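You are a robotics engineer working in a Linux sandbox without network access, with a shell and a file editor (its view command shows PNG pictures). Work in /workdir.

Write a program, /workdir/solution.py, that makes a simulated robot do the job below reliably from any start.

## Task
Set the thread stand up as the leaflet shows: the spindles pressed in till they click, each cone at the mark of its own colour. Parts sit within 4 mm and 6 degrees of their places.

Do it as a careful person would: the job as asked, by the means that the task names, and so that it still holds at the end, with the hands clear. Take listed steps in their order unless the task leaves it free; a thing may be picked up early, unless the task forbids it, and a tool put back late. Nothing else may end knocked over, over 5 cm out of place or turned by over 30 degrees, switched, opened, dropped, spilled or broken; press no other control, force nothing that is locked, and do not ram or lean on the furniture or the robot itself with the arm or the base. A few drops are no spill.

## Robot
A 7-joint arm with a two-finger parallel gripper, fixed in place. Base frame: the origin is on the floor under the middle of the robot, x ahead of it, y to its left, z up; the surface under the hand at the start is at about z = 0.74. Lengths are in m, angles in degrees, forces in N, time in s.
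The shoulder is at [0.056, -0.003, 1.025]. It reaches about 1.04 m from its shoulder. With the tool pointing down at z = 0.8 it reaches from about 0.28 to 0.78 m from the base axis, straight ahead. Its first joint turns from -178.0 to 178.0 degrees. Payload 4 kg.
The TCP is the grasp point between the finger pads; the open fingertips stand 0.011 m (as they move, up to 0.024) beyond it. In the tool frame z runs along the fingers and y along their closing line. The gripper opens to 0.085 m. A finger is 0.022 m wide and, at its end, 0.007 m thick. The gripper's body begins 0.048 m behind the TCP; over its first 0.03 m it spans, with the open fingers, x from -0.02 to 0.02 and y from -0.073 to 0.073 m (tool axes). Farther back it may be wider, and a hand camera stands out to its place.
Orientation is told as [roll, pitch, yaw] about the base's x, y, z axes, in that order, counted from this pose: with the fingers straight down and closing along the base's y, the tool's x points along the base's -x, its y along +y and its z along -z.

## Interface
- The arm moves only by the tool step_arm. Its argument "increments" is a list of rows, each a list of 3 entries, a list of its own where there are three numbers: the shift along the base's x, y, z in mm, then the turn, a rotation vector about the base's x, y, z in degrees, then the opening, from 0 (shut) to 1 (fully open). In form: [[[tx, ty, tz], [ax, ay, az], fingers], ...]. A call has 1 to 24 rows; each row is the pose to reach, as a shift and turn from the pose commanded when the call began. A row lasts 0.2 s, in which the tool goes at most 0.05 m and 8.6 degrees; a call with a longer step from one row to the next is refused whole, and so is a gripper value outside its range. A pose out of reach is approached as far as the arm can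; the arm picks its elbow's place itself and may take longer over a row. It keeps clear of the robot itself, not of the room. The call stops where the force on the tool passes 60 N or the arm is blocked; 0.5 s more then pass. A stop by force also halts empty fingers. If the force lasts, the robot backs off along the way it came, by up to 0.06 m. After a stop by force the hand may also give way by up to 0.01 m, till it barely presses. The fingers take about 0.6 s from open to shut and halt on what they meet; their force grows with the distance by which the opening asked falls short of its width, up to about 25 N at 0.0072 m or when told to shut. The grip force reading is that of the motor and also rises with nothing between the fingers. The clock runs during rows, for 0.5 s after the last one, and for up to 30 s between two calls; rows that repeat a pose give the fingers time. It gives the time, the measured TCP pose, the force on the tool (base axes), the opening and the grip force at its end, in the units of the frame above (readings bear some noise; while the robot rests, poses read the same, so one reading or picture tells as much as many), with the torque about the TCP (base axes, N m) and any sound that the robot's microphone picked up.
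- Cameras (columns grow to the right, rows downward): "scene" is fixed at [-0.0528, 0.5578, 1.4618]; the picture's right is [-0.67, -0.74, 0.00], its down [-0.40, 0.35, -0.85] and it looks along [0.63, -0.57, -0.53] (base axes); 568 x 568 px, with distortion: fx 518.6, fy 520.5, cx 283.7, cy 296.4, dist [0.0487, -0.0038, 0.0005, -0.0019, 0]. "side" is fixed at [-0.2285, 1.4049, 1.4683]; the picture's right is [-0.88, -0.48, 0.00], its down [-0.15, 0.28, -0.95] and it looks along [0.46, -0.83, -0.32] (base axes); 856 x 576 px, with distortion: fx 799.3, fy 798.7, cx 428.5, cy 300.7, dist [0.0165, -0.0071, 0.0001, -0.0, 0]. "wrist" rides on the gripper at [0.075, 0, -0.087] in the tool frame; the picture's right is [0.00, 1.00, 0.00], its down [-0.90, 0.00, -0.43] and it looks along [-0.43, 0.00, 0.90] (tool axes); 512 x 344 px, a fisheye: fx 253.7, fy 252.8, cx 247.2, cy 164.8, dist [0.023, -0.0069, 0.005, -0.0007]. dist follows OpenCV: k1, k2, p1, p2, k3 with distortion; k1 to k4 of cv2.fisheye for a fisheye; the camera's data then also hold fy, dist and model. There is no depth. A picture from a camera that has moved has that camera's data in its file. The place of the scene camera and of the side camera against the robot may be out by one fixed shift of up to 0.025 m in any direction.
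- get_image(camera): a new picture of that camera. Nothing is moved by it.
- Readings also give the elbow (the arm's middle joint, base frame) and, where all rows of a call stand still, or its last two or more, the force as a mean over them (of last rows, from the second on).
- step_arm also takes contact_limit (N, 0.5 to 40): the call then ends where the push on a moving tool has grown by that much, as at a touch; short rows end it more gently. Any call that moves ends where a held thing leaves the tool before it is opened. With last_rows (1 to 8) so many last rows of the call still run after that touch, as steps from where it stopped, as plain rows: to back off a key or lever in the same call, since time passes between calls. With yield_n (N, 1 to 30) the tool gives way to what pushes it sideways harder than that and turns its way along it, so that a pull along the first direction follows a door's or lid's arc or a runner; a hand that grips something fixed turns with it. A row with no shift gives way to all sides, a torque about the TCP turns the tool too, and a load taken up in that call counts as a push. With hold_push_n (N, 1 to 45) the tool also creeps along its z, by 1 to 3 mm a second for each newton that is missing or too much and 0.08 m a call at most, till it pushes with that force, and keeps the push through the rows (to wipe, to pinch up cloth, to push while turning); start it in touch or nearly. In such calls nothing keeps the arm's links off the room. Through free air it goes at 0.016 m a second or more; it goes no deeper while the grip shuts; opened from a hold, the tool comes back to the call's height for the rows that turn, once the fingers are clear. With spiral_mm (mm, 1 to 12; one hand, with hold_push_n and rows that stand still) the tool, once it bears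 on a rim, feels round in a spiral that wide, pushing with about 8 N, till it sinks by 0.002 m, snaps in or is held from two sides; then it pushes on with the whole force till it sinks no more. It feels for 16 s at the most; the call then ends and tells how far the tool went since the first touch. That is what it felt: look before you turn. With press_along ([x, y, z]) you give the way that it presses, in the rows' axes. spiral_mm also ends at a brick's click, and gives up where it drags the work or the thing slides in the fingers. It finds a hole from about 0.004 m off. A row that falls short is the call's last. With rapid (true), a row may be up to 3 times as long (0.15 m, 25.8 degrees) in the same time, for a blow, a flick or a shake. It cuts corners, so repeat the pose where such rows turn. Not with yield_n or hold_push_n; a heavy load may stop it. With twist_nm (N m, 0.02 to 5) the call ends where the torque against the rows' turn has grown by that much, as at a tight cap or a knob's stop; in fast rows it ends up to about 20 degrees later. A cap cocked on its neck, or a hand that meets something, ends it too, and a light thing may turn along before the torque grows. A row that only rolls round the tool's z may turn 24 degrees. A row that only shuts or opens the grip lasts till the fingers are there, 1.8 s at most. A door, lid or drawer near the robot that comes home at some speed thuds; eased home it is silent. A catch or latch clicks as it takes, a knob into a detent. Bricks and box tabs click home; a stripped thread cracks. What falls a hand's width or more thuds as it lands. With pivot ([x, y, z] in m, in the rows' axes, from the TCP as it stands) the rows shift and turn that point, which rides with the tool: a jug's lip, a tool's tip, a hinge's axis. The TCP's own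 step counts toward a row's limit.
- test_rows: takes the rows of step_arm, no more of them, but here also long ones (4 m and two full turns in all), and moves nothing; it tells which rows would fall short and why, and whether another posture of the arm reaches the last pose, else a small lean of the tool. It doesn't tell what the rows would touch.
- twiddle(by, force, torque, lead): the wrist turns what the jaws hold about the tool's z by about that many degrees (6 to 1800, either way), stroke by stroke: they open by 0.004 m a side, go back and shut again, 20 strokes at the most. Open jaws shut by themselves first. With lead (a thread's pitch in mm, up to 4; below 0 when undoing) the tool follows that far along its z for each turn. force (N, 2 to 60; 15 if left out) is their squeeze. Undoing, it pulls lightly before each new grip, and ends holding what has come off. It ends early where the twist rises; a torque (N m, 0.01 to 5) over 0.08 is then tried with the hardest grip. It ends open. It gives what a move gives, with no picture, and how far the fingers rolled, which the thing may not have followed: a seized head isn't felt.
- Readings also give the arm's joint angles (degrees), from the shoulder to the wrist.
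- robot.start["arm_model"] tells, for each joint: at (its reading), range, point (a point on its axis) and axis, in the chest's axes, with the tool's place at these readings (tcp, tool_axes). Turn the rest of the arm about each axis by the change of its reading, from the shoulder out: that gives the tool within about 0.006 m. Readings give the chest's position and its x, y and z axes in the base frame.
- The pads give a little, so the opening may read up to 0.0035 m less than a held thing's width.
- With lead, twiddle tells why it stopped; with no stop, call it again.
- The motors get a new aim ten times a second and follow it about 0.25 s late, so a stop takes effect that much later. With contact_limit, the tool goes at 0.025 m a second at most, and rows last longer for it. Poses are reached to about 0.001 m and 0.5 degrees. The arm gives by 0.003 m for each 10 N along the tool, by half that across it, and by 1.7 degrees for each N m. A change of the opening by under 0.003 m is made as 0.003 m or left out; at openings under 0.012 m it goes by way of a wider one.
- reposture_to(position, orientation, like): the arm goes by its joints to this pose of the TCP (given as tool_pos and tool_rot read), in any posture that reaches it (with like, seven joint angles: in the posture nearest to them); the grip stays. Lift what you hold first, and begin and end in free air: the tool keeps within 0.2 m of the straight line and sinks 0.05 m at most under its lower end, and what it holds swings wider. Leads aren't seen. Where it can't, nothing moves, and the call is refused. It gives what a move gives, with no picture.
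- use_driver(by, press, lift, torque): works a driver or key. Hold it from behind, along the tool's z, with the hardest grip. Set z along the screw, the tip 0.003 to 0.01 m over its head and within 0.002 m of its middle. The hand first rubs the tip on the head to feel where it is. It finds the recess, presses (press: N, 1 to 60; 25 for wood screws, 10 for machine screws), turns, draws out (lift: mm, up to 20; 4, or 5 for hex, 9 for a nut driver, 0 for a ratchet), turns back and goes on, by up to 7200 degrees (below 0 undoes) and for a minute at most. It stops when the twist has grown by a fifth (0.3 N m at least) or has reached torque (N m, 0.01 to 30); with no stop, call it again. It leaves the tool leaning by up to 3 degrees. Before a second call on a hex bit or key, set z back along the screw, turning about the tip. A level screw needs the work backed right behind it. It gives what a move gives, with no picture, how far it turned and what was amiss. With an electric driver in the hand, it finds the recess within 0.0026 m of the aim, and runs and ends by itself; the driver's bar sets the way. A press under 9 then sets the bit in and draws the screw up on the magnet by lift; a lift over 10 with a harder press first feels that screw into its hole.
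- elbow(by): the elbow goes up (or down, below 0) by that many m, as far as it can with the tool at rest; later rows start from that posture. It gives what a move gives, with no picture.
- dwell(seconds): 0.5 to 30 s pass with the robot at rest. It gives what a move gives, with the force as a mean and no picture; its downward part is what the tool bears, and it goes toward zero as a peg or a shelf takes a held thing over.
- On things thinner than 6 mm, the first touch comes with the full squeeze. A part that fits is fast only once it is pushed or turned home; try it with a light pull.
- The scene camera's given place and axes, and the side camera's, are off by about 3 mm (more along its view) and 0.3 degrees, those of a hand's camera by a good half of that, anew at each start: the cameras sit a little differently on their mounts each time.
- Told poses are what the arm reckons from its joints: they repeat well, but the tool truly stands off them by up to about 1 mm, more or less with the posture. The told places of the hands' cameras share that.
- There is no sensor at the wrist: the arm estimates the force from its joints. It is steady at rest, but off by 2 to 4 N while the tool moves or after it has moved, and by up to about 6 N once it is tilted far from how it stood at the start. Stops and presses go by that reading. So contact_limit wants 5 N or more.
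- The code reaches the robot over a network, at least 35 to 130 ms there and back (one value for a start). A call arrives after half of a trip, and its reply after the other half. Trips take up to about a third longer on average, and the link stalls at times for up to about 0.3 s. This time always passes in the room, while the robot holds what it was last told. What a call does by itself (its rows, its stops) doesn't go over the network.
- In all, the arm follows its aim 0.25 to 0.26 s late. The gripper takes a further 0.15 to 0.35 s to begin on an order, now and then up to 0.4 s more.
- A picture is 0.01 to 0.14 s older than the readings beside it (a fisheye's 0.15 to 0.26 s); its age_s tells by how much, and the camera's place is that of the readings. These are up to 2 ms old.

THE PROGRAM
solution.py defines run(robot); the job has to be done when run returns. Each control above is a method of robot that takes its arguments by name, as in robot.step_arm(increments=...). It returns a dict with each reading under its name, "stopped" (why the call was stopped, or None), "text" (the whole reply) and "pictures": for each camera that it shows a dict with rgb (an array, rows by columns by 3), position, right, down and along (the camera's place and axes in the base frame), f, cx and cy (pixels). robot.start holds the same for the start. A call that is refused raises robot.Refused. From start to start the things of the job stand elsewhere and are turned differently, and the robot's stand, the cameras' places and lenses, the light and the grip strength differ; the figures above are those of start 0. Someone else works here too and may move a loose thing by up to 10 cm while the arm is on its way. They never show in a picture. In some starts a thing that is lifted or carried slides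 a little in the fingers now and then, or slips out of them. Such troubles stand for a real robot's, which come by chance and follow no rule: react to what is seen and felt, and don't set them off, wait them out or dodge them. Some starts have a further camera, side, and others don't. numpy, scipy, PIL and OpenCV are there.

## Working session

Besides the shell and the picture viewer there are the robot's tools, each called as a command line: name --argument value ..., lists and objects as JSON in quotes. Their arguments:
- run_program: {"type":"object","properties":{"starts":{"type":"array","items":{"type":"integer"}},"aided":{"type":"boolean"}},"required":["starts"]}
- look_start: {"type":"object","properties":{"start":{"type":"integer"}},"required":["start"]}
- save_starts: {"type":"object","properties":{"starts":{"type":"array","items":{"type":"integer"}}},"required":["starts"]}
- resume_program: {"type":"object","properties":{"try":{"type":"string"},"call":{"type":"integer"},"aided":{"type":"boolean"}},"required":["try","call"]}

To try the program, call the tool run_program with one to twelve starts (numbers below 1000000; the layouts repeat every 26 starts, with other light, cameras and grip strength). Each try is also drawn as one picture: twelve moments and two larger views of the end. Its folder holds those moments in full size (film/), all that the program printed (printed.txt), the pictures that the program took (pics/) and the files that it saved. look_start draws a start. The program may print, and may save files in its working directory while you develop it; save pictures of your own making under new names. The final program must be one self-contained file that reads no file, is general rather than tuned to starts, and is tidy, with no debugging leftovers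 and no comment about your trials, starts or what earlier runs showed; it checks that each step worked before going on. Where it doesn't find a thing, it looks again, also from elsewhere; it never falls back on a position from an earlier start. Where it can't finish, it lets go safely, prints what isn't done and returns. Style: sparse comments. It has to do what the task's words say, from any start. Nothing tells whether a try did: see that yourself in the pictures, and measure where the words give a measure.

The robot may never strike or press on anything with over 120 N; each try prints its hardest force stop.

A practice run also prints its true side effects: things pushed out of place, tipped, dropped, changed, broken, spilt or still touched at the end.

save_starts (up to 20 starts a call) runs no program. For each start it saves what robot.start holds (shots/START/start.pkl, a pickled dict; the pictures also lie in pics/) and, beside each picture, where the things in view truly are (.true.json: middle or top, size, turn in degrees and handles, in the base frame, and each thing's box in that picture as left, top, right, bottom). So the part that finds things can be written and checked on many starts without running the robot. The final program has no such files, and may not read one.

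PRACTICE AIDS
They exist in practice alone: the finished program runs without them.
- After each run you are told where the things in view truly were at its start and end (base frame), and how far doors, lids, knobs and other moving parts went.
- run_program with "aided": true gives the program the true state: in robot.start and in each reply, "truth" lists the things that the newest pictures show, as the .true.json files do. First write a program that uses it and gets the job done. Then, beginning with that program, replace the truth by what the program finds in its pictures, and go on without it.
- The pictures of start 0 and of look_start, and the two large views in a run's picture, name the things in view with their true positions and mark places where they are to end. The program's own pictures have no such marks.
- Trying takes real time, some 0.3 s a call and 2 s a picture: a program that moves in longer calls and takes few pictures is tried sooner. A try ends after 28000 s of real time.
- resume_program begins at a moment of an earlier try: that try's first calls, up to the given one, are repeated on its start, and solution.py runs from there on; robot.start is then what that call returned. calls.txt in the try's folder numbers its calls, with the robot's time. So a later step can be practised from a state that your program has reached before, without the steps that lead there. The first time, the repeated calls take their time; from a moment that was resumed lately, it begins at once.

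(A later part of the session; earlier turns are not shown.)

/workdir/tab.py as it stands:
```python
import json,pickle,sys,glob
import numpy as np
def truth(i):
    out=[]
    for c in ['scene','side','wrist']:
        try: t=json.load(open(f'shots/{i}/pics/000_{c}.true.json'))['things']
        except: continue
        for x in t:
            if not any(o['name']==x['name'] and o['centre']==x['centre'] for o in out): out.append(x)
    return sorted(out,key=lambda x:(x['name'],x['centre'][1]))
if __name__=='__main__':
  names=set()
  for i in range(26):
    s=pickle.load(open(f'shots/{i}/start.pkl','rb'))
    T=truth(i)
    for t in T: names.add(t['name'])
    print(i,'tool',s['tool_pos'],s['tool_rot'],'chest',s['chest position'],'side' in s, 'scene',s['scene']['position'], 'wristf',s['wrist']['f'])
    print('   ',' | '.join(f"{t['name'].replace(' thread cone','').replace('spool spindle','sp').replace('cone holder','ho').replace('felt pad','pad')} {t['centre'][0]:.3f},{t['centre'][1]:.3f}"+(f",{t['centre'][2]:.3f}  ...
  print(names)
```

```bash
cd /workdir; sed -i "s/'side' in s, 'scene',s\['scene'\]\['position'\], 'wristf',s\['wrist'\]\['f'\]/list(s['pictures']), s['pictures']['scene']['position'], s['pictures']['wrist']['f']/" tab.py; python3 tab.py
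```

```text
0 tool [0.3133, -0.3371, 1.0703] [-0.1, -0.1, 0.0] chest [0.0001, 0.0001, 1.0248] ['scene', 'wrist', 'side'] [-0.0528  0.5578  1.4618] 253.7
    ho 0.541,0.038 | ho 0.695,0.323 | ho 0.644,0.385 | pad 0.514,0.113 | pad 0.530,0.191 | pad 0.547,0.269 | guide mast 0.652,-0.425,0.871 y-89 t0 | pink 0.699,0.073 | sp 0.495,-0.557 | sp 0.493,-0.487 | sp 0.492,-0.417 | teal 0.716,0.152 | thread guide 0.663,-0.533,0.758 y-140 t0 | yellow 0.733,0.230
1 tool [0.4322, -0.1562, 1.1336] [0.0, 0.1, -0.1] chest [0.0002, 0.0001, 1.0249] ['scene', 'wrist', 'side'] [0.248  0.5762 1.5075] 253.7
    ho 0.506,0.008 | ho 0.636,0.202 | ho 0.683,0.322 | pad 0.514,0.113 | pad 0.530,0.191 | pad 0.547,0.269 | guide mast 0.660,-0.434,0.871 y-94 t0 | pink 0.690,0.089 | sp 0.493,-0.554 | sp 0.497,-0.484 | sp 0.501,-0.414 | teal 0.719,0.201 | thread guide 0.568,-0.488,0.758 y-94 t0 | thread stand base 0.628,-0.150 | yellow 0.792,0.294
2 tool [0.3192, 0.3309, 1.0859] [0.0, 0.0, 0.0] chest [-0.0002, 0.0002, 1.0247] ['scene', 'wrist', 'side'] [ 0.3031 -0.6196  1.7411] 253.7Traceback (most recent call last):
  File "/workdir/tab.py", line 18, in <module>
    print('   ',' | '.join(f"{t['name'].replace(' thread cone','').replace('spool spindle','sp').replace('cone holder','ho').replace('felt pad','pad')} {t['centre'][0]:.3f},{t['centre'][1]:.3f}"+(f",{t['centre'][2]:.3f} y{t['yaw']:.0f} t{t['tilt']}" if t['tilt'] or 'guide' in t['name'] else '') for t in T if t['name'] not in ('spindle tray',)))
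                ~~~~~~~~~~^^^^^^^^^^^^^^^^^^^^^^^^^^^^^^^^^^^^^^^^^^^^^^^^^^^^^^^^^^^^^^^^^^^^^^^^^^^^^^^^^^^^^^^^^^^^^^^^^^^^^^^^^^^^^^^^^^^^^^^^^^^^^^^^^^^^^^^^^^^^^^^^^^^^^^^^^^^^^^^^^^^^^^^^^^^^^^^^^^^^^^^^^^^^^^^^^^^^^^^^^^^^^^^^^^^^^^^^^^^^^^^^^^^^^^^^^^^^^^^^^^^^^^^^^^^^^^^^^^^^^^^^^^^^^^^^^^^^^^^^^^^^^^^^^^^^^^^^^^^^^^^^^^^^^^^^^^^^^^^
  File "/workdir/tab.py", line 18, in <genexpr>
    print('   ',' | '.join(f"{t['name'].replace(' thread cone','').replace('spool spindle','sp').replace('cone holder','ho').replace('felt pad','pad')} {t['centre'][0]:.3f},{t['centre'][1]:.3f}"+(f",{t['centre'][2]:.3f} y{t['yaw']:.0f} t{t['tilt']}" if t['tilt'] or 'guide' in t['name'] else '') for t in T if t['name'] not in ('spindle tray',)))
                                                                                                                                                                                                                                                             ~^^^^^^^^
KeyError: 'tilt'
```

```bash
cd /workdir; cat > tab.py <<'E'
import json,pickle,sys,glob
import numpy as np
def truth(i):
    out=[]
    for c in ['scene','side','wrist']:
        try: t=json.load(open(f'shots/{i}/pics/000_{c}.true.json'))['things']
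        except: continue
        for x in t:
            if 'centre' not in x: 
                continue
            if not any(o['name']==x['name'] and o['centre']==x['centre'] for o in out): out.append(x)
    return sorted(out,key=lambda x:(x['name'],x['centre'][1]))
if __name__=='__main__':
  names={}
  for i in range(26):
    s=pickle.load(open(f'shots/{i}/start.pkl','rb'))
    T=truth(i)
    for t in T: names[t['name']]=t
    f=lambda v:','.join(f'{x*1000:.0f}' for x in v)
    print(i,'tool',f(s['tool_pos']),'chest',f(s['chest position']),len(s['pictures']),end=' ')
    for n,a in (('cone holder','ho'),('felt pad','pad'),('guide mast','mast'),('spool spindle','sp'),('thread guide','gd'),('thread stand base','base'),('pink thread cone','P'),('teal thread cone','T'),('yellow thread cone','Y')):
        L=[t for t in T if t['name']==n]
        if a in('pad','sp'): L=L[1:2]
        print('|',a,' '.join(f(t['centre'][:2])+(f" z{t['centre'][2]} y{t.get('yaw')} t{t.get('tilt')}" if t.get('tilt',1) else (f" y{t['yaw']:.0f}" if a in('gd','base','mast') else '')) for t in L),end=' ')
    print()
  for n,t in names.items(): print(t)
E
python3 tab.py
```

```text
0 tool 313,-337,1070 chest 0,0,1025 3 | ho 541,38 695,323 644,385 | pad 530,191 | mast 652,-425 y-89 | sp 493,-487 | gd 663,-533 y-140 | base  | P 699,73 | T 716,152 | Y 733,230 
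1 tool 432,-156,1134 chest 0,0,1025 3 | ho 506,8 636,202 683,322 | pad 530,191 | mast 660,-434 y-94 | sp 497,-484 | gd 568,-488 y-94 | base 628,-150 y-90 | P 690,89 | T 719,201 | Y 792,294 
2 tool 319,331,1086 chest -0,0,1025 3 | ho 562,165 594,433 531,439 | pad 530,241 | mast 646,-390 y-81 | sp 497,-475 | gd 568,-463 y-81 | base  | P 699,124 | T 716,202 | Y 764,265 
3 tool 452,86,1064 chest -0,0,1025 3 | ho 513,82 601,250 664,400 | pad 530,241 | mast 664,-391 y-82 | sp 514,-474 | gd 585,-464 y-82 | base 628,-100 y-90 | P 617,162 | T 716,202 | Y 739,275 
4 tool 439,-42,1132 chest -0,-0,1025 3 | ho 418,209 625,386 618,467 | pad 530,341 | mast 652,-271 y-87 | sp 495,-339 | gd 567,-335 y-87 | base 628,0 y-90 | P 700,223 | T 703,280 | Y 733,380 
5 tool 391,-320,1108 chest -0,-0,1025 3 | ho 502,86 637,324 608,411 | pad 530,241 | mast 677,-403 y-89 | sp 518,-465 | gd 590,-464 y-89 | base  | P 705,115 | T 610,171 | Y 770,260 
6 tool 384,-180,1114 chest 0,0,1025 3 | ho 494,-31 618,223 656,266 | pad 530,241 | mast 671,-371 y-79 | sp 525,-460 | gd 596,-446 y-79 | base 628,-100 y-90 | P 711,142 z0.8 y-157.0 t41 | T 716,203 z0.801 y-102.0 t2 | Y 733,280 
7 tool 458,-40,1099 chest -0,0,1025 3 | ho 495,10 627,274 611,395 | pad 530,241 | mast 661,-356 y-81 | sp 512,-440 | gd 583,-429 y-81 | base 628,-100 y-90 | P 614,125 | T 716,202 | Y 733,280 
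8 tool 440,174,1125 chest 0,0,1025 3 | ho 538,57 z0.773 y11.0 t16 632,224 642,341 | pad 528,170 | mast 645,-431 y-79 | sp 500,-520 | gd 570,-507 y-79 | base  | P 718,90 | T 718,170 | Y 718,250 
9 tool 341,-315,1072 chest 0,0,1025 3 | ho 536,-5 643,247 657,371 | pad 581,241 | mast 705,-380 y-91 | sp 544,-437 | gd 615,-438 y-91 | base  | P 749,123 | T 766,202 | Y 764,274 z0.769 y55.0 t96 
10 tool 417,54,1091 chest 0,0,1025 3 | ho 475,-38 676,270 610,434 | pad 530,241 | mast 645,-365 y-77 | sp 503,-460 | gd 573,-443 y-77 | base 628,-100 y-90 | P 699,124 | T 716,202 | Y 733,280 
11 tool 454,298,1060 chest 0,-0,1025 3 | ho 602,194 617,478 531,480 | pad 530,291 | mast 690,-351 y-97 | sp 524,-391 | gd 595,-400 y-97 | base  | P 699,174 | T 716,252 | Y 733,330 
12 tool 460,5,1101 chest 0,-0,1025 3 | ho 515,76 654,273 606,437 | pad 530,242 | mast 680,-347 y-78 | sp 536,-439 | gd 606,-424 y-78 | base 628,-100 y-90 | P 699,124 | T 613,163 | Y 714,242 z0.769 y100.0 t96 
13 tool 417,271,1098 chest 0,-0,1025 3 | ho 395,85 649,298 513,412 | pad 530,241 | mast 677,-392 y-83 | sp 525,-470 | gd 597,-462 y-83 | base  | P 699,123 | T 716,202 | Y 733,280 
14 tool 371,272,1088 chest -0,-0,1025 3 | ho 504,63 643,339 629,501 | pad 530,341 | mast 675,-279 y-82 | sp 525,-362 | gd 596,-352 y-82 | base  | P 753,104 z0.762 y-33.0 t95 | T 716,302 | Y 733,380 
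15 tool 328,-282,1141 chest -0,-0,1025 3 | ho 601,194 637,422 562,484 | pad 530,291 | mast 677,-349 y-94 | sp 514,-399 | gd 671,-456 y-145 | base  | P 699,174 | T 716,252 | Y 713,304 z0.768 y-89.0 t95 
16 tool 364,96,1142 chest -0,-0,1025 3 | ho 512,53 562,464 670,472 | pad 530,291 | mast 657,-299 y-79 | sp 511,-388 | gd 581,-375 y-79 | base  | P 699,174 | T 716,252 | Y 733,330 
17 tool 483,-74,1100 chest 0,0,1025 3 | ho 481,86 660,256 701,353 | pad 530,241 | mast 659,-372 y-86 | sp 503,-441 | gd 575,-437 y-86 | base 628,-100 y-90 | P 745,153 z0.769 y-32.0 t96 | T 688,173 | Y 733,280 
18 tool 491,-20,1071 chest -0,0,1025 3 | ho 368,76 677,334 571,369 | pad 530,191 | mast 666,-415 y-77 | sp 523,-509 | gd 593,-493 y-77 | base 628,-150 y-90 | P 741,100 z0.769 y152.0 t96 | T 717,152 | Y 733,230 
19 tool 441,-130,1088 chest 0,0,1025 3 | ho 484,-43 618,173 555,382 | pad 530,191 | mast 662,-409 y-81 | sp 513,-493 | gd 584,-482 y-81 | base 628,-150 y-90 | P 709,65 | T 716,152 | Y 733,230 
20 tool 421,53,1118 chest -0,-0,1025 3 | ho 515,27 601,239 676,289 | pad 530,241 | mast 679,-359 y-79 | sp 534,-448 | gd 604,-435 y-79 | base 628,-100 y-90 | P 750,2 z0.763 y165.0 t96 | T 716,202 | Y 753,268 
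21 tool 350,298,1088 chest -0,0,1025 3 | ho 563,136 635,324 626,437 | pad 530,241 | mast 665,-366 y-77 | sp 522,-459 | gd 592,-443 y-77 | base  | P 699,123 | T 716,202 | Y 733,280 
22 tool 446,-111,1039 chest 0,0,1025 3 | ho 470,92 634,249 576,428 | pad 530,241 | mast 658,-396 y-85 | sp 505,-471 | gd 576,-465 y-85 | base 628,-100 y-90 | P 699,123 | T 716,202 | Y 735,274 
23 tool 397,231,1096 chest 0,-0,1025 3 | ho 481,58 625,239 635,373 | pad 530,191 | mast 670,-410 y-78 | sp 526,-502 | gd 597,-487 y-78 | base  | P 699,73 | T 716,152 | Y 752,222 
24 tool 445,-312,1051 chest -0,0,1025 3 | ho 492,-14 635,390 565,390 | pad 530,241 | mast 664,-368 y-75 | sp 524,-467 | gd 594,-449 y-75 | base 628,-100 y-90 | P 699,123 | T 716,202 | Y 771,264 
25 tool 403,152,1142 chest 0,0,1025 3 | ho 563,276 610,350 673,413 | pad 530,341 | mast 668,-259 y-74 | sp 530,-360 | gd 599,-340 y-74 | base  | P 700,223 | T 716,302 | Y 733,380 
{'name': 'cone holder', 'centre': [0.673, 0.413, 0.768], 'size': [0.032, 0.03, 0.045], 'yaw': 88.0, 'tilt': 0, 'foot_top_z': [0.746, 0.791], 'box': [114, 435, 138, 469]}
{'name': 'felt pad', 'centre': [0.547, 0.419, 0.758], 'size': [0.05, 0.048, 0.006], 'yaw': -102.0, 'tilt': 0, 'foot_top_z': [0.755, 0.761], 'box': [167, 486, 204, 523]}
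{'name': 'guide mast', 'centre': [0.668, -0.259, 0.871], 'size': [0.012, 0.012, 0.25], 'yaw': -74.0, 'tilt': 0, 'foot_top_z': [0.746, 0.996], 'box': [347, 140, 363, 234]}
{'name': 'pink thread cone', 'centre': [0.7, 0.223, 0.8], 'size': [0.054, 0.054, 0.108], 'yaw': -102.0, 'tilt': 0, 'foot_top_z': [0.746, 0.854], 'box': [180, 325, 213, 382]}
{'name': 'spindle tray', 'centre': [0.621, -0.441, 0.76], 'size': [0.25, 0.31, 0.041], 'yaw': -75.0, 'tilt': 0, 'foot_top_z': [0.74, 0.781], 'box': [247, 171, 370, 242]}
{'name': 'spool spindle', 'centre': [0.511, -0.292, 0.793], 'size': [0.009, 0.009, 0.094], 'yaw': -74.0, 'tilt': 0, 'foot_top_z': [0.746, 0.84], 'box': [418, 225, 429, 256]}
{'name': 'teal thread cone', 'centre': [0.716, 0.302, 0.8], 'size': [0.054, 0.054, 0.108], 'yaw': -102.0, 'tilt': 0, 'foot_top_z': [0.746, 0.854], 'box': [139, 349, 175, 408]}
{'name': 'thread guide', 'centre': [0.599, -0.34, 0.758], 'size': [0.222, 0.081, 0.024], 'yaw': -74.0, 'tilt': 0, 'foot_top_z': [0.746, 0.77], 'box': [389, 211, 417, 268]}
{'name': 'yellow thread cone', 'centre': [0.733, 0.38, 0.8], 'size': [0.054, 0.054, 0.108], 'yaw': -102.0, 'tilt': 0, 'foot_top_z': [0.746, 0.854], 'box': [91, 376, 134, 437]}
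{'name': 'thread stand base', 'centre': [0.628, -0.1, 0.763], 'size': [0.3, 0.13, 0.047], 'yaw': -90.0, 'tilt': 0, 'foot_top_z': [0.74, 0.787], 'box': [209, 242, 307, 352]}
{'name': 'pink napkin', 'centre': [0.355, 0.631, 0.76], 'corners': [[0.414, 0.551, 0.752], [0.378, 0.706, 0.741], [0.329, 0.683, 0.76], [0.331, 0.584, 0.765]], 'top_z': 0.795, 'own_corners': [[0.352, 0.619, 0.74], [0.341, 0.578, 0.741], [0.415, 0.574, 0.741], [0.378, 0.706, 0.741]], 'lies_open': 0.2, 'box': [124, 116, 173, 152]}
{'name': 'cone tray', 'centre': [0.633, 0.169, 0.752], 'size': [0.25, 0.31, 0.024], 'yaw': -102.0, 'tilt': 0, 'foot_top_z': [0.74, 0.764], 'box': [134, 202, 294, 322]}
```

```bash
cd /workdir; mkdir -p dev; cat > dev/base0.py <<'E'
import numpy as np, cv2, pickle, time
from scipy.spatial.transform import Rotation as Rot
R0=np.diag([-1.,1,-1])
def rpy(r): return Rot.from_euler('xyz',r,degrees=True).as_matrix()@R0
class Arm:
    def __init__(s,robot):
        s.r=robot; s.last=robot.start; s.g=1.0; s.n=0
    @property
    def p(s): return np.array(s.last['tool_pos'],float)
    @property
    def R(s): return rpy(s.last['tool_rot'])
    def go(s,p,R=None,g=None,step=0.04,hold=1,**kw):
        p=np.array(p,float); R=s.R if R is None else R
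        if g is not None: s.g=g
        d=p-s.p; w=Rot.from_matrix(R@s.R.T).as_rotvec(degrees=True)
        n=int(max(1,np.ceil(np.linalg.norm(d)/step),np.ceil(np.linalg.norm(w)/8)))
        if n+hold>24:
            k=20/n
            s.go(s.p+d*k,Rot.from_rotvec(w*k,degrees=True).as_matrix()@s.R,step=step*1.001,hold=0,**kw)
            return s.go(p,R,step=step,hold=hold,**kw)
        rows=[[list(d*1000*min(1,(i+1)/n)),list(w*min(1,(i+1)/n)),s.g] for i in range(n+hold)]
        t=time.time()
        s.last=s.r.step_arm(increments=rows,**kw)
        L=s.last
        print('go',np.round(p,4),'->',L['tool_pos'],L['tool_rot'],'F',L['ft_force'],'gap',L['finger_gap'],L['grip_force'],L['stopped'],'t',L['clock'],list(L.get('pictures',{})),round(time.time()-t,1))
        return s.last
    def pic(s,name,cam='wrist'):
        r=s.r.get_image(camera=cam)
        p=dict(r['pictures'][cam]); p['tool_pos']=s.last['tool_pos']; p['tool_rot']=s.last['tool_rot']; p['truth']=r.get('truth')
        pickle.dump(p,open(f'{name}.pkl','wb'))
        cv2.imwrite(f'{name}.png',p['rgb'][...,::-1])
        return r
E
cat dev/base0.py > solution.py; cat >> solution.py <<'E'
def run(robot):
    a=Arm(robot)
    a.go([0.5,-0.15,1.1],rpy([0,0,0]))
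    print(a.last['text']); print(list(a.last))
    r=a.pic('top0'); print(r['text']); print(list(r))
    a.go([0.62,-0.15,1.02],rpy([0,-25,0])); a.pic('leaf0')
    a.go([0.72,-0.06,0.96],rpy([0,-30,0])); a.pic('leaf1')
    a.go([0.72,-0.24,0.96],rpy([0,-30,0])); a.pic('leaf2')
    a.go([0.69,-0.24,0.88],rpy([0,-30,0])); a.pic('leaf3')
    a.go([0.69,-0.06,0.88],rpy([0,-30,0])); a.pic('leaf4')
    a.go([0.64,-0.15,0.88],rpy([0,0,0])); a.pic('base0')
    a.go([0.62,-0.15,0.81],rpy([0,0,0])); a.pic('base1')
    a.go([0.55,-0.15,0.95],rpy([0,0,0]))
    a.go([0.52,0.19,0.95],rpy([0,0,0]));a.pic('tray0')
    a.go([0.53,0.19,0.80],rpy([0,0,0]));a.pic('pad0')
    a.go([0.53,0.19,0.81],rpy([0,-40,0]));a.pic('pad1')
    a.go([0.68,0.15,0.93],rpy([0,0,0]));a.pic('cone0')
    a.go([0.45,0.0,0.95],rpy([0,0,0]))
    a.go([0.49,-0.487,0.90],rpy([0,0,0]));a.pic('sp0')
    a.go([0.46,-0.487,0.83],rpy([0,-30,0]));a.pic('sp1')
    a.go([0.46,-0.55,0.92],rpy([0,0,0]))
    a.go([0.64,-0.56,0.85],rpy([0,0,-20]));a.pic('gd0')
    a.go([0.56,-0.50,1.05],rpy([0,0,0]))
    a.go([0.65,-0.425,1.05],rpy([0,0,0]));a.pic('mast0')
E
```

```text
(no output)
```

run_program --starts '[0]' --aided true

```text
start 0: the program ran to its end; ended at 43 s after 36 calls; force stops 0; side effects: none; picture: runs/003_start0/film.png
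truly, at the start (base frame, m): guide mast middle [0.652, -0.425, 0.871], turned -89.0 degrees; thread guide middle [0.663, -0.533, 0.758], turned -140.0 degrees; felt pad middle [0.547, 0.269, 0.758], turned -102.0 degrees; cone holder middle [0.644, 0.385, 0.762], turned 13.0 degrees; teal thread cone middle [0.716, 0.152, 0.8], turned -102.0 degrees; felt pad middle [0.53, 0.191, 0.758], turned -102.0 degrees; cone holder middle [0.695, 0.323, 0.762], turned -122.0 degrees; pink thread cone middle [0.699, 0.073, 0.8], turned -102.0 degrees; felt pad middle [0.514, 0.113, 0.758], turned -102.0 degrees; cone holder middle [0.541, 0.038, 0.762], turned -43.0 degrees; yellow thread cone middle [0.733, 0.23, 0.8], turned -102.0 degrees; spool spindle middle [0.492, -0.417, 0.793], turned -89.0 degrees; spool spindle middle [0.493, -0.487, 0.793], turned -89.0 degrees; spool spindle middle [0.495, -0.557, 0.793], turned -89.0 degrees; spindle tray middle [0.593, -0.486, 0.76], turned -89.0 degrees
truly, at the end (base frame, m): guide mast middle [0.652, -0.425, 0.871], turned -89.0 degrees; thread guide middle [0.663, -0.533, 0.758], turned -140.0 degrees; felt pad middle [0.547, 0.269, 0.758], turned -102.0 degrees; cone holder middle [0.644, 0.385, 0.762], turned 13.0 degrees; teal thread cone middle [0.716, 0.152, 0.8], turned -102.0 degrees; felt pad middle [0.53, 0.191, 0.758], turned -102.0 degrees; cone holder middle [0.695, 0.323, 0.762], turned -122.0 degrees; pink thread cone middle [0.699, 0.073, 0.8], turned -102.0 degrees; felt pad middle [0.514, 0.113, 0.758], turned -102.0 degrees; cone holder middle [0.541, 0.038, 0.762], turned -43.0 degrees; yellow thread cone middle [0.733, 0.23, 0.8], turned -102.0 degrees; spool spindle middle [0.492, -0.417, 0.793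], turned -89.0 degrees; spool spindle middle [0.493, -0.487, 0.793], turned -89.0 degrees; spool spindle middle [0.495, -0.557, 0.793], turned -89.0 degrees; spindle tray middle [0.593, -0.486, 0.76], turned -89.0 degrees; thread stand base middle [0.628, -0.15, 0.763], turned -90.0 degrees
rip_force', 'joint angles', 'elbow', "joints allow a turn about the tool's z of", 'chest position', 'chest axes', 'truth', 'pictures']
taken
['stopped', 'text', 'taken', 'truth', 'pictures']
go [ 0.62 -0.15  1.02] -> [0.6195, -0.1506, 1.0196] [0.1, -24.9, -0.1] F [1.1, 0.3, -1.4] gap 0.0851 0.1 None t 3.9 [] 3.5
go [ 0.72 -0.06  0.96] -> [0.721, -0.0591, 0.9601] [0.1, -30.1, 0.1] F [-0.4, 0.2, 0.3] gap 0.0851 0.1 None t 5.8 [] 4.2
go [ 0.72 -0.24  0.96] -> [0.7195, -0.2411, 0.9597] [0.2, -30.1, 0.0] F [0.2, 0.5, -0.3] gap 0.0851 0.0 None t 7.8 [] 3.6
go [ 0.69 -0.24  0.88] -> [0.69, -0.2397, 0.8804] [-0.4, -29.9, -0.2] F [-0.4, 0.3, 1.0] gap 0.0851 0.0 None t 9.4 [] 2.9
go [ 0.69 -0.06  0.88] -> [0.6903, -0.0598, 0.8803] [0.1, -30.0, 0.1] F [0.2, 0.0, -1.0] gap 0.0851 0.0 None t 11.3 [] 4.7
go [ 0.64 -0.15  0.88] -> [0.6397, -0.1508, 0.8799] [0.2, -0.1, 0.1] F [0.4, 0.5, -0.6] gap 0.0851 0.1 None t 13.1 [] 4.2
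go [ 0.62 -0.15  0.81] -> [0.6199, -0.149, 0.8097] [-0.2, 0.2, 0.1] F [0.1, 1.0, -0.1] gap 0.0851 0.2 None t 14.4 [] 3.1
go [ 0.55 -0.15  0.95] -> [0.5502, -0.1506, 0.9499] [0.1, 0.0, 0.0] F [-0.6, 0.6, -0.2] gap 0.0851 0.0 None t 16.1 [] 3.9
go [0.52 0.19 0.95] -> [0.5199, 0.191, 0.9497] [0.0, 0.0, 0.0] F [0.6, 0.6, -0.4] gap 0.0851 0.0 None t 18.9 [] 6.7
go [0.53 0.19 0.8 ] -> [0.5305, 0.1888, 0.8] [0.0, 0.0, 0.0] F [-1.1, 0.5, 0.4] gap 0.0851 0.0 None t 20.6 [] 3.4
go [0.53 0.19 0.81] -> [0.5295, 0.1907, 0.8106] [0.2, -40.2, -0.2] F [0.2, 1.8, 1.0] gap 0.0851 0.0 None t 23.3 [] 5.6
go [0.68 0.15 0.93] -> [0.6803, 0.1502, 0.9304] [-0.1, 0.2, 0.1] F [0.5, 0.0, 1.1] gap 0.0851 0.0 None t 27.2 [] 8.6
go [0.45 0.   0.95] -> [0.4495, -0.0001, 0.9492] [0.0, 0.0, 0.2] F [1.8, 0.0, -0.1] gap 0.0851 0.1 None t 29.5 [] 5.3
go [ 0.49  -0.487  0.9  ] -> [0.49, -0.4877, 0.8999] [-0.1, 0.0, -0.3] F [-0.5, -0.1, 0.7] gap 0.0851 0.1 None t 33.0 [] 9.0
go [ 0.46  -0.487  0.83 ] -> [0.4602, -0.4868, 0.8306] [0.0, -30.2, 0.3] F [0.3, 0.6, -0.3] gap 0.0851 0.1 None t 34.8 [] 3.9
go [ 0.46 -0.55  0.92] -> [0.4601, -0.5493, 0.9193] [-0.2, 0.1, 0.0] F [0.0, -0.5, 1.6] gap 0.0851 0.0 None t 36.7 [] 3.7
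go [ 0.64 -0.56  0.85] -> [0.5135, -0.5516, 0.8988] [-0.3, -0.2, -6.1] F [0.4, 1.4, -0.6] gap 0.0851 0.0 None t 39.2 [] 5.3
go [ 0.56 -0.5   1.05] -> [0.5182, -0.5427, 0.9181] [-0.5, -0.4, -5.2] F [-0.2, -0.6, 0.3] gap 0.0851 0.1 None t 40.9 [] 4.4
go [ 0.65  -0.425  1.05 ] -> [0.5311, -0.5284, 0.9322] [-0.8, -0.7, -4.8] F [0.2, -0.3, 0.4] gap 0.0851 0.1 None t 42.5 [] 4.6
```

```bash
cd /workdir; ls runs/003_start0 runs/003_start0/*/ | head -80; head -30 runs/003_start0/printed.txt | cut -c1-400; head -5 runs/003_start0/calls.txt | cut -c1-300; cat > dev/mont.py <<'E'
import sys,cv2,numpy as np
out=sys.argv[1]; sc=float(sys.argv[2]); nc=int(sys.argv[3]); fs=sys.argv[4:]
ims=[]
for f in fs:
    im=cv2.imread(f); im=cv2.resize(im,None,fx=sc,fy=sc,interpolation=cv2.INTER_CUBIC if sc>1 else cv2.INTER_AREA)
    cv2.putText(im,f.split('/')[-1][:-4],(5,18),0,0.55,(0,0,255),2); ims.append(im)
H=max(i.shape[0] for i in ims); W=max(i.shape[1] for i in ims)
ims=[cv2.copyMakeBorder(i,0,H-i.shape[0],0,W-i.shape[1],0) for i in ims]
while len(ims)%nc: ims.append(np.zeros_like(ims[0]))
cv2.imwrite(out,np.vstack([np.hstack(ims[r:r+nc]) for r in range(0,len(ims),nc)]))
E
cd runs/003_start0; python3 ../../dev/mont.py ../../v/a.png 1.7 2 leaf1.png leaf2.png leaf4.png leaf3.png;  python3 ../../dev/mont.py ../../v/b.png 1.1 3 top0.png base0.png base1.png tray0.png pad0.png pad1.png cone0.png sp0.png sp1.png
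```

```text
runs/003_start0:
base0.pkl
base0.png
base1.pkl
base1.png
calls.txt
cone0.pkl
cone0.png
film
film.png
gd0.pkl
gd0.png
leaf0.pkl
leaf0.png
leaf1.pkl
leaf1.png
leaf2.pkl
leaf2.png
leaf3.pkl
leaf3.png
leaf4.pkl
leaf4.png
mast0.pkl
mast0.png
pad0.pkl
pad0.png
pad1.pkl
pad1.png
pics
printed.txt
solution.py
sp0.pkl
sp0.png
sp1.pkl
sp1.png
top0.pkl
top0.png
tray0.pkl
tray0.png

runs/003_start0/film/:
00_0s.png
01_6s.png
02_6s.png
03_11s.png
04_19s.png
05_19s.png
06_27s.png
07_27s.png
08_33s.png
09_39s.png
10_39s.png
11_43s.png

runs/003_start0/pics/:
000_scene.json
000_scene.png
000_side.json
000_side.png
000_wrist.json
000_wrist.png
002_wrist.json
002_wrist.png
004_wrist.json
004_wrist.png
007_wrist.json
007_wrist.png
009_wrist.json
009_wrist.png
011_wrist.json
011_wrist.png
014_wrist.json
014_wrist.png
016_wrist.json
016_wrist.png
018_wrist.json
018_wrist.png
022_wrist.json
022_wrist.png
024_wrist.json
go [ 0.5  -0.15  1.1 ] -> [0.4997, -0.1497, 1.1002] [-0.1, 0.0, 0.0] F [-0.6, 0.0, 0.2] gap 0.0851 0.0 None t 2.2 [] 5.1
clock: 2.2
tool_pos: [0.4997, -0.1497, 1.1002]
tool_rot: [-0.1, 0.0, 0.0]
ft_force: [-0.6, 0.0, 0.2]
wrist_torque: [0.05, -0.1, -0.02]
finger_gap: 0.0851
grip_force: 0.0
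joint angles: [-21.1, 21.0, -3.4, 70.5, 1.3, 88.5, -162.1]
elbow: [0.198, -0.0589, 1.4178]
joints allow a turn about the tool's z of: [20.0, -360.0]
chest position: [0.0001, 0.0001, 1.0248]
chest axes: [[1.0, 0.0001, 0.0], [-0.0001, 1.0, 0.0], [0.0, 0.0, 1.0]]
['stopped', 'text', 'clock', 'tool_pos', 'tool_rot', 'ft_force', 'wrist_torque', 'finger_gap', 'grip_force', 'joint angles', 'elbow', "joints allow a turn about the tool's z of", 'chest position', 'chest axes', 'truth', 'pictures']
taken
['stopped', 'text', 'taken', 'truth', 'pictures']
go [ 0.62 -0.15  1.02] -> [0.6195, -0.1506, 1.0196] [0.1, -24.9, -0.1] F [1.1, 0.3, -1.4] gap 0.0851 0.1 None t 3.9 [] 3.5
go [ 0.72 -0.06  0.96] -> [0.721, -0.0591, 0.9601] [0.1, -30.1, 0.1] F [-0.4, 0.2, 0.3] gap 0.0851 0.1 None t 5.8 [] 4.2
go [ 0.72 -0.24  0.96] -> [0.7195, -0.2411, 0.9597] [0.2, -30.1, 0.0] F [0.2, 0.5, -0.3] gap 0.0851 0.0 None t 7.8 [] 3.6
go [ 0.69 -0.24  0.88] -> [0.69, -0.2397, 0.8804] [-0.4, -29.9, -0.2] F [-0.4, 0.3, 1.0] gap 0.0851 0.0 None t 9.4 [] 2.9
go [ 0.69 -0.06  0.88] -> [0.6903, -0.0598, 0.8803] [0.1, -30.0, 0.1] F [0.2, 0.0, -1.0] gap 0.0851 0.0 None t 11.3 [] 4.7
go [ 0.64 -0.15  0.88] -> [0.6397, -0.1508, 0.8799] [0.2, -0.1, 0.1] F [0.4, 0.5, -0.6] gap 0.0851 0.1 None t 13.1 [] 4.2
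go [ 0.62 -0.15  0.81] -> [0.6199, -0.149, 0.8097] [-0.2, 0.2, 0.1] F [0.1, 1.0, -0.1] gap 0.0851 0.2 None t 14.4 [] 3.1
go [ 0.55 -0.15  0.95] -> [0.5502, -0.1506, 0.9499] [0.1, 0.0, 0.0] F [-0.6, 0.6, -0.2] gap 0.0851 0.0 None t 16.1 [] 3.9
go [0.52 0.19 0.95] -> [0.5199, 0.191, 0.9497] [0.0, 0.0, 0.0] F [0.6, 0.6, -0.4] gap 0.0851 0.0 None t 18.9 [] 6.7
go [0.53 0.19 0.8 ] -> [0.5305, 0.1888, 0.8] [0.0, 0.0, 0.0] F [-1.1, 0.5, 0.4] gap 0.0851 0.0 None t 20.6 [] 3.4
go [0.53 0.19 0.81] -> [0.5295, 0.1907, 0.8106] [0.2, -40.2, -0.2] F [0.2, 1.8, 1.0] gap 0.0851 0.0 None t 23.3 [] 5.6
go [0.68 0.15 0.93] -> [0.6803, 0.1502, 0.9304] [-0.1, 0.2, 0.1] F [0.5, 0.0, 1.1] gap 0.0851 0.0 None t 27.2 [] 8.6
go [0.45 0.   0.95] -> [0.4495, -0.0001, 0.9492] [0.0, 0.0, 0.2] F [1.8, 0.0, -0.1] gap 0.0851 0.1 None t 29.5 [] 5.3
go [ 0.49  -0.487  0.9  ] -> [0.49, -0.4877, 0.8999] [-0.1, 0.0, -0.3] F [-0.5, -0.1, 0.7] gap 0.0851 0.1 None t 33.0 [] 9.0
1 2.2 s step_arm
2 2.3 s get_image
3 3.9 s step_arm
4 4.0 s get_image
5 5.8 s step_arm
```

View /workdir/v/a.png

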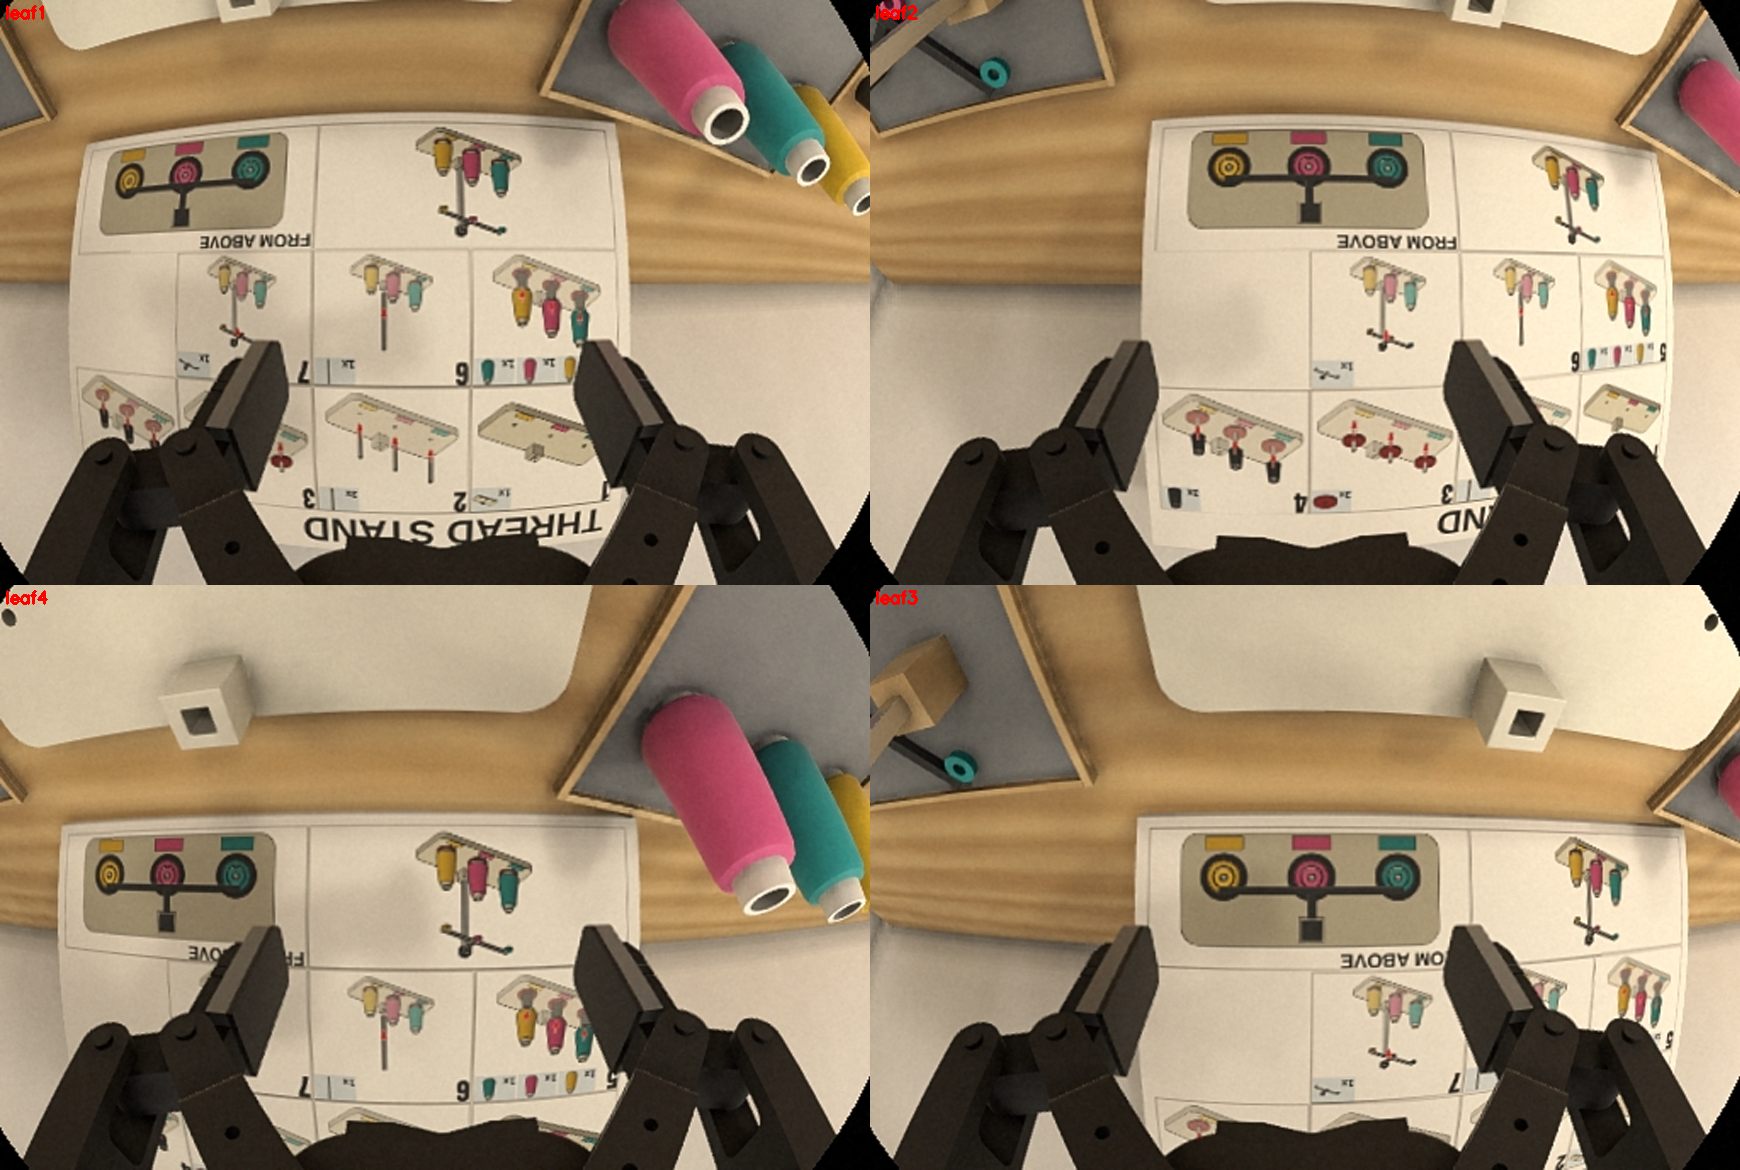

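View /workdir/v/b.png

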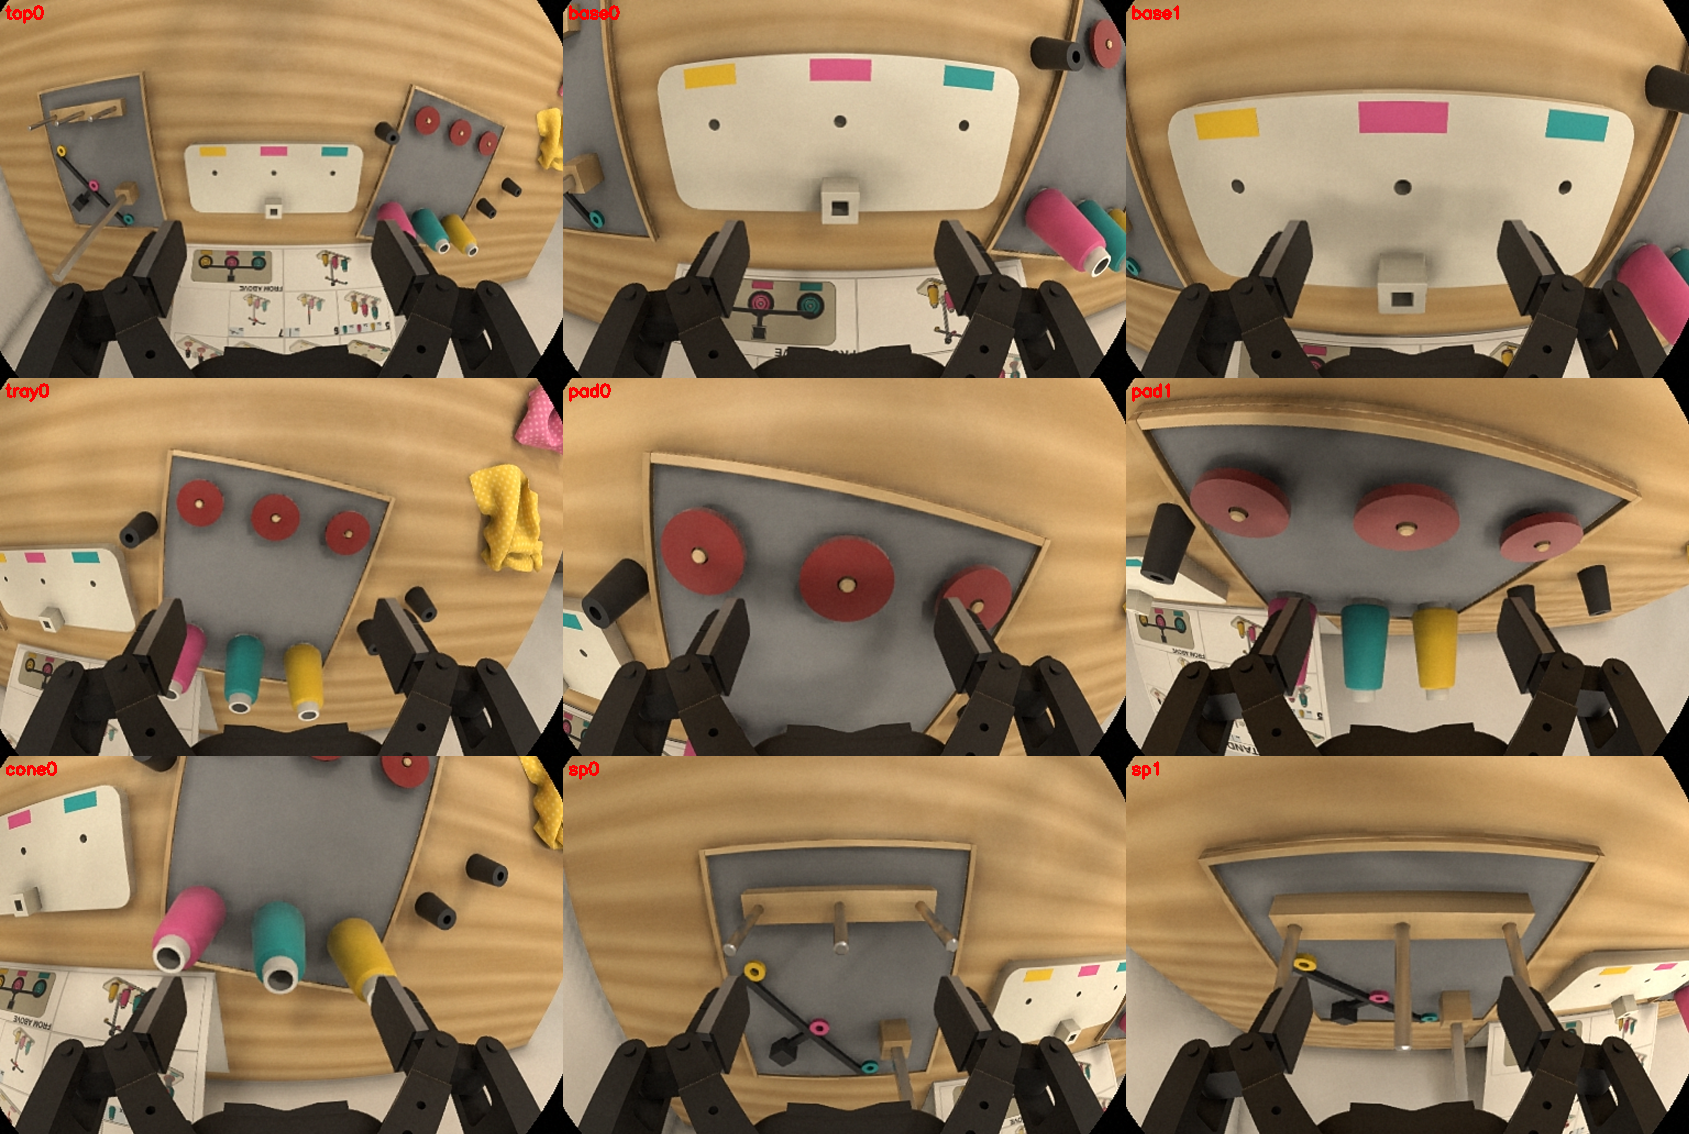

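```bash
cd /workdir; cat > dev/camlib.py <<'E'
import numpy as np, cv2, pickle, json
from scipy.spatial.transform import Rotation as Rot
class Cam:
    def __init__(s,p):
        s.rgb=p.get('rgb'); s.c=np.array(p['position'],float)
        A=np.array([p['right'],p['down'],p['along']],float).T
        u,_,vt=np.linalg.svd(A); s.A=u@vt
        s.f=np.array([p['f'],p.get('fy',p['f'])]); s.o=np.array([p['cx'],p['cy']]); s.k=np.array(p.get('dist',[0]*5),float); s.fish=p.get('model')=='fisheye'
        s.K=np.array([[s.f[0],0,s.o[0]],[0,s.f[1],s.o[1]],[0,0,1]])
    def proj(s,P):
        q=(np.asarray(P,float)-s.c)@s.A; k=s.k
        if s.fish:
            r=np.hypot(q[...,0],q[...,1])+1e-12; t=np.arctan2(r,q[...,2]); t2=t*t
            d=t*(1+t2*(k[0]+t2*(k[1]+t2*(k[2]+t2*k[3]))))
            return q[...,:2]*(d/r)[...,None]*s.f+s.o
        x=q[...,0]/q[...,2]; y=q[...,1]/q[...,2]; r2=x*x+y*y; g=1+r2*(k[0]+r2*(k[1]+r2*k[4]))
        return np.stack([x*g+2*k[2]*x*y+k[3]*(r2+2*x*x),y*g+k[2]*(r2+2*y*y)+2*k[3]*x*y],-1)*s.f+s.o
    def ray(s,uv):
        uv=np.asarray(uv,float); m=(uv-s.o)/s.f; k=s.k
        if s.fish:
            d=np.linalg.norm(m,axis=-1)+1e-12; t=d.copy()
            for _ in range(8):
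                t2=t*t; t=d/(1+t2*(k[0]+t2*(k[1]+t2*(k[2]+t2*k[3]))))
            q=np.concatenate([m*(np.sin(t)/d)[...,None],np.cos(t)[...,None]],-1)
        else:
            n=cv2.undistortPoints(uv.reshape(-1,1,2),s.K,k).reshape(uv.shape)
            q=np.concatenate([n,np.ones(n.shape[:-1]+(1,))],-1); q/=np.linalg.norm(q,axis=-1,keepdims=True)
        return q@s.A.T
    def hit(s,uv,z):
        r=s.ray(uv); return s.c+r*((z-s.c[2])/r[...,2])[...,None]
    def ortho(s,z,x0,x1,y0,y1,res=0.0005):
        X,Y=np.meshgrid(np.arange(x0,x1,res),np.arange(y0,y1,res),indexing='ij')
        uv=s.proj(np.stack([X,Y,np.full_like(X,z)],-1)).astype(np.float32)
        return cv2.remap(s.rgb,uv[...,0],uv[...,1],cv2.INTER_CUBIC)
def load(f): return Cam(pickle.load(open(f,'rb')))
def loadpic(f):
    p=json.load(open(f[:-4]+'.json')); p['rgb']=cv2.imread(f)[...,::-1].copy(); return Cam(p)
def tri(cs,uvs):
    M=np.zeros((3,3));b=np.zeros(3)
    for c,uv in zip(cs,uvs):
        r=c.ray(uv);Q=np.eye(3)-np.outer(r,r);M+=Q;b+=Q@c.c
    P=np.linalg.solve(M,b); return P,[np.round(c.proj(P)-uv,2) for c,uv in zip(cs,uvs)]
E
cat > dev/m1.py <<'E'
import sys; sys.path.insert(0,'dev')
from camlib import *
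np.set_printoptions(precision=4,suppress=True)
D='runs/003_start0/'
cs=[load(D+n+'.pkl') for n in ('top0','base0','base1','tray0','sp0','cone0')]
def blob(c,P,rad):
    uv=c.proj(P); r=rad/np.linalg.norm(P-c.c)*253
    g=c.rgb.astype(float).mean(2); Y,X=np.mgrid[:344,:512]
    for _ in range(3):
        m=np.hypot(X-uv[0],Y-uv[1])<r
        hi=np.percentile(g[m],80); lo=g[m].min(); w=np.clip((hi-g)/(hi-lo)*1.6-0.3,0,1)*m
        uv=np.array([(w*X).sum(),(w*Y).sum()])/w.sum()
    return uv,w.sum()
for y in(-0.245,-0.15,-0.055):
    P=np.array([0.62,y,0.757]); uv=[blob(c,P,0.016) for c in cs[:3]]
    print(tri(cs[:3],[u[0] for u in uv]),[u[1] for u in uv])
    print([c.hit(u[0],0.757) for c,u in zip(cs,uv)])
o=cs[2].ortho(0.757,0.54,0.72,-0.32,0.02,0.0004); o2=cs[1].ortho(0.787,0.63,0.72,-0.32,0.02,0.0004)
cv2.imwrite('v/a.png',np.vstack([o,o2])[...,::-1])
E
python3 dev/m1.py
cat > dev/kin.py <<'E'
import pickle,numpy as np
for i in (0,1,2,13):
    s=pickle.load(open(f'shots/{i}/start.pkl','rb')); print(s['tool_pos'],s['arm_model']['at'],s['arm_model']['range'])
E
python3 dev/kin.py
```

```text
(array([ 0.6121, -0.2465,  0.7611]), [array([0.04, 0.31]), array([-0.1 , -0.07]), array([ 0.03, -0.79])]) [np.float64(14.584650112866818), np.float64(73.2295154185022), np.float64(110.96923076923076)]
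[array([ 0.6132, -0.2474,  0.757 ]), array([ 0.6131, -0.2483,  0.757 ]), array([ 0.6147, -0.2496,  0.757 ])]
(array([ 0.6119, -0.1463,  0.7614]), [array([0.13, 0.19]), array([ 0.03, -0.09]), array([-0.42, -0.45])]) [np.float64(14.96241134751773), np.float64(94.45605381165919), np.float64(157.40482180293503)]
[array([ 0.6135, -0.1465,  0.757 ]), array([ 0.613 , -0.1463,  0.757 ]), array([ 0.6144, -0.146 ,  0.757 ])]
(array([ 0.6116, -0.0469,  0.7621]), [array([0.02, 0.2 ]), array([-0.02, -0.14]), array([-0.02, -0.37])]) [np.float64(14.044255319148936), np.float64(70.90539499036609), np.float64(103.13339449541283)]
[array([ 0.6135, -0.0458,  0.757 ]), array([ 0.6129, -0.0443,  0.757 ]), array([ 0.6144, -0.043 ,  0.757 ])]
[0.3133, -0.3371, 1.0703] [-50.82, 15.22, 3.3, 84.14, -0.89, 80.59, -125.84] [[-175.0, 175.0], [-126.0, 126.0], [-175.0, 175.0], [2.0, 145.0], [-175.0, 175.0], [-117.0, 117.0], [-175.0, 175.0]]
[0.4322, -0.1562, 1.1336] [-0.52, 12.74, 29.78, 77.17, -6.23, 91.78, -150.55] [[-175.0, 175.0], [-126.0, 126.0], [-175.0, 175.0], [2.0, 145.0], [-175.0, 175.0], [-117.0, 117.0], [-175.0, 175.0]]
[0.3192, 0.3309, 1.0859] [52.46, 14.86, 0.97, 81.7, -0.25, 83.44, 128.51] [[-175.0, 175.0], [-126.0, 126.0], [-175.0, 175.0], [2.0, 145.0], [-175.0, 175.0], [-117.0, 117.0], [-175.0, 175.0]]
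[0.4174, 0.2706, 1.0981] [30.49, 19.05, -9.67, 74.04, 3.15, 87.16, 140.21] [[-175.0, 175.0], [-126.0, 126.0], [-175.0, 175.0], [2.0, 145.0], [-175.0, 175.0], [-117.0, 117.0], [-175.0, 175.0]]
```

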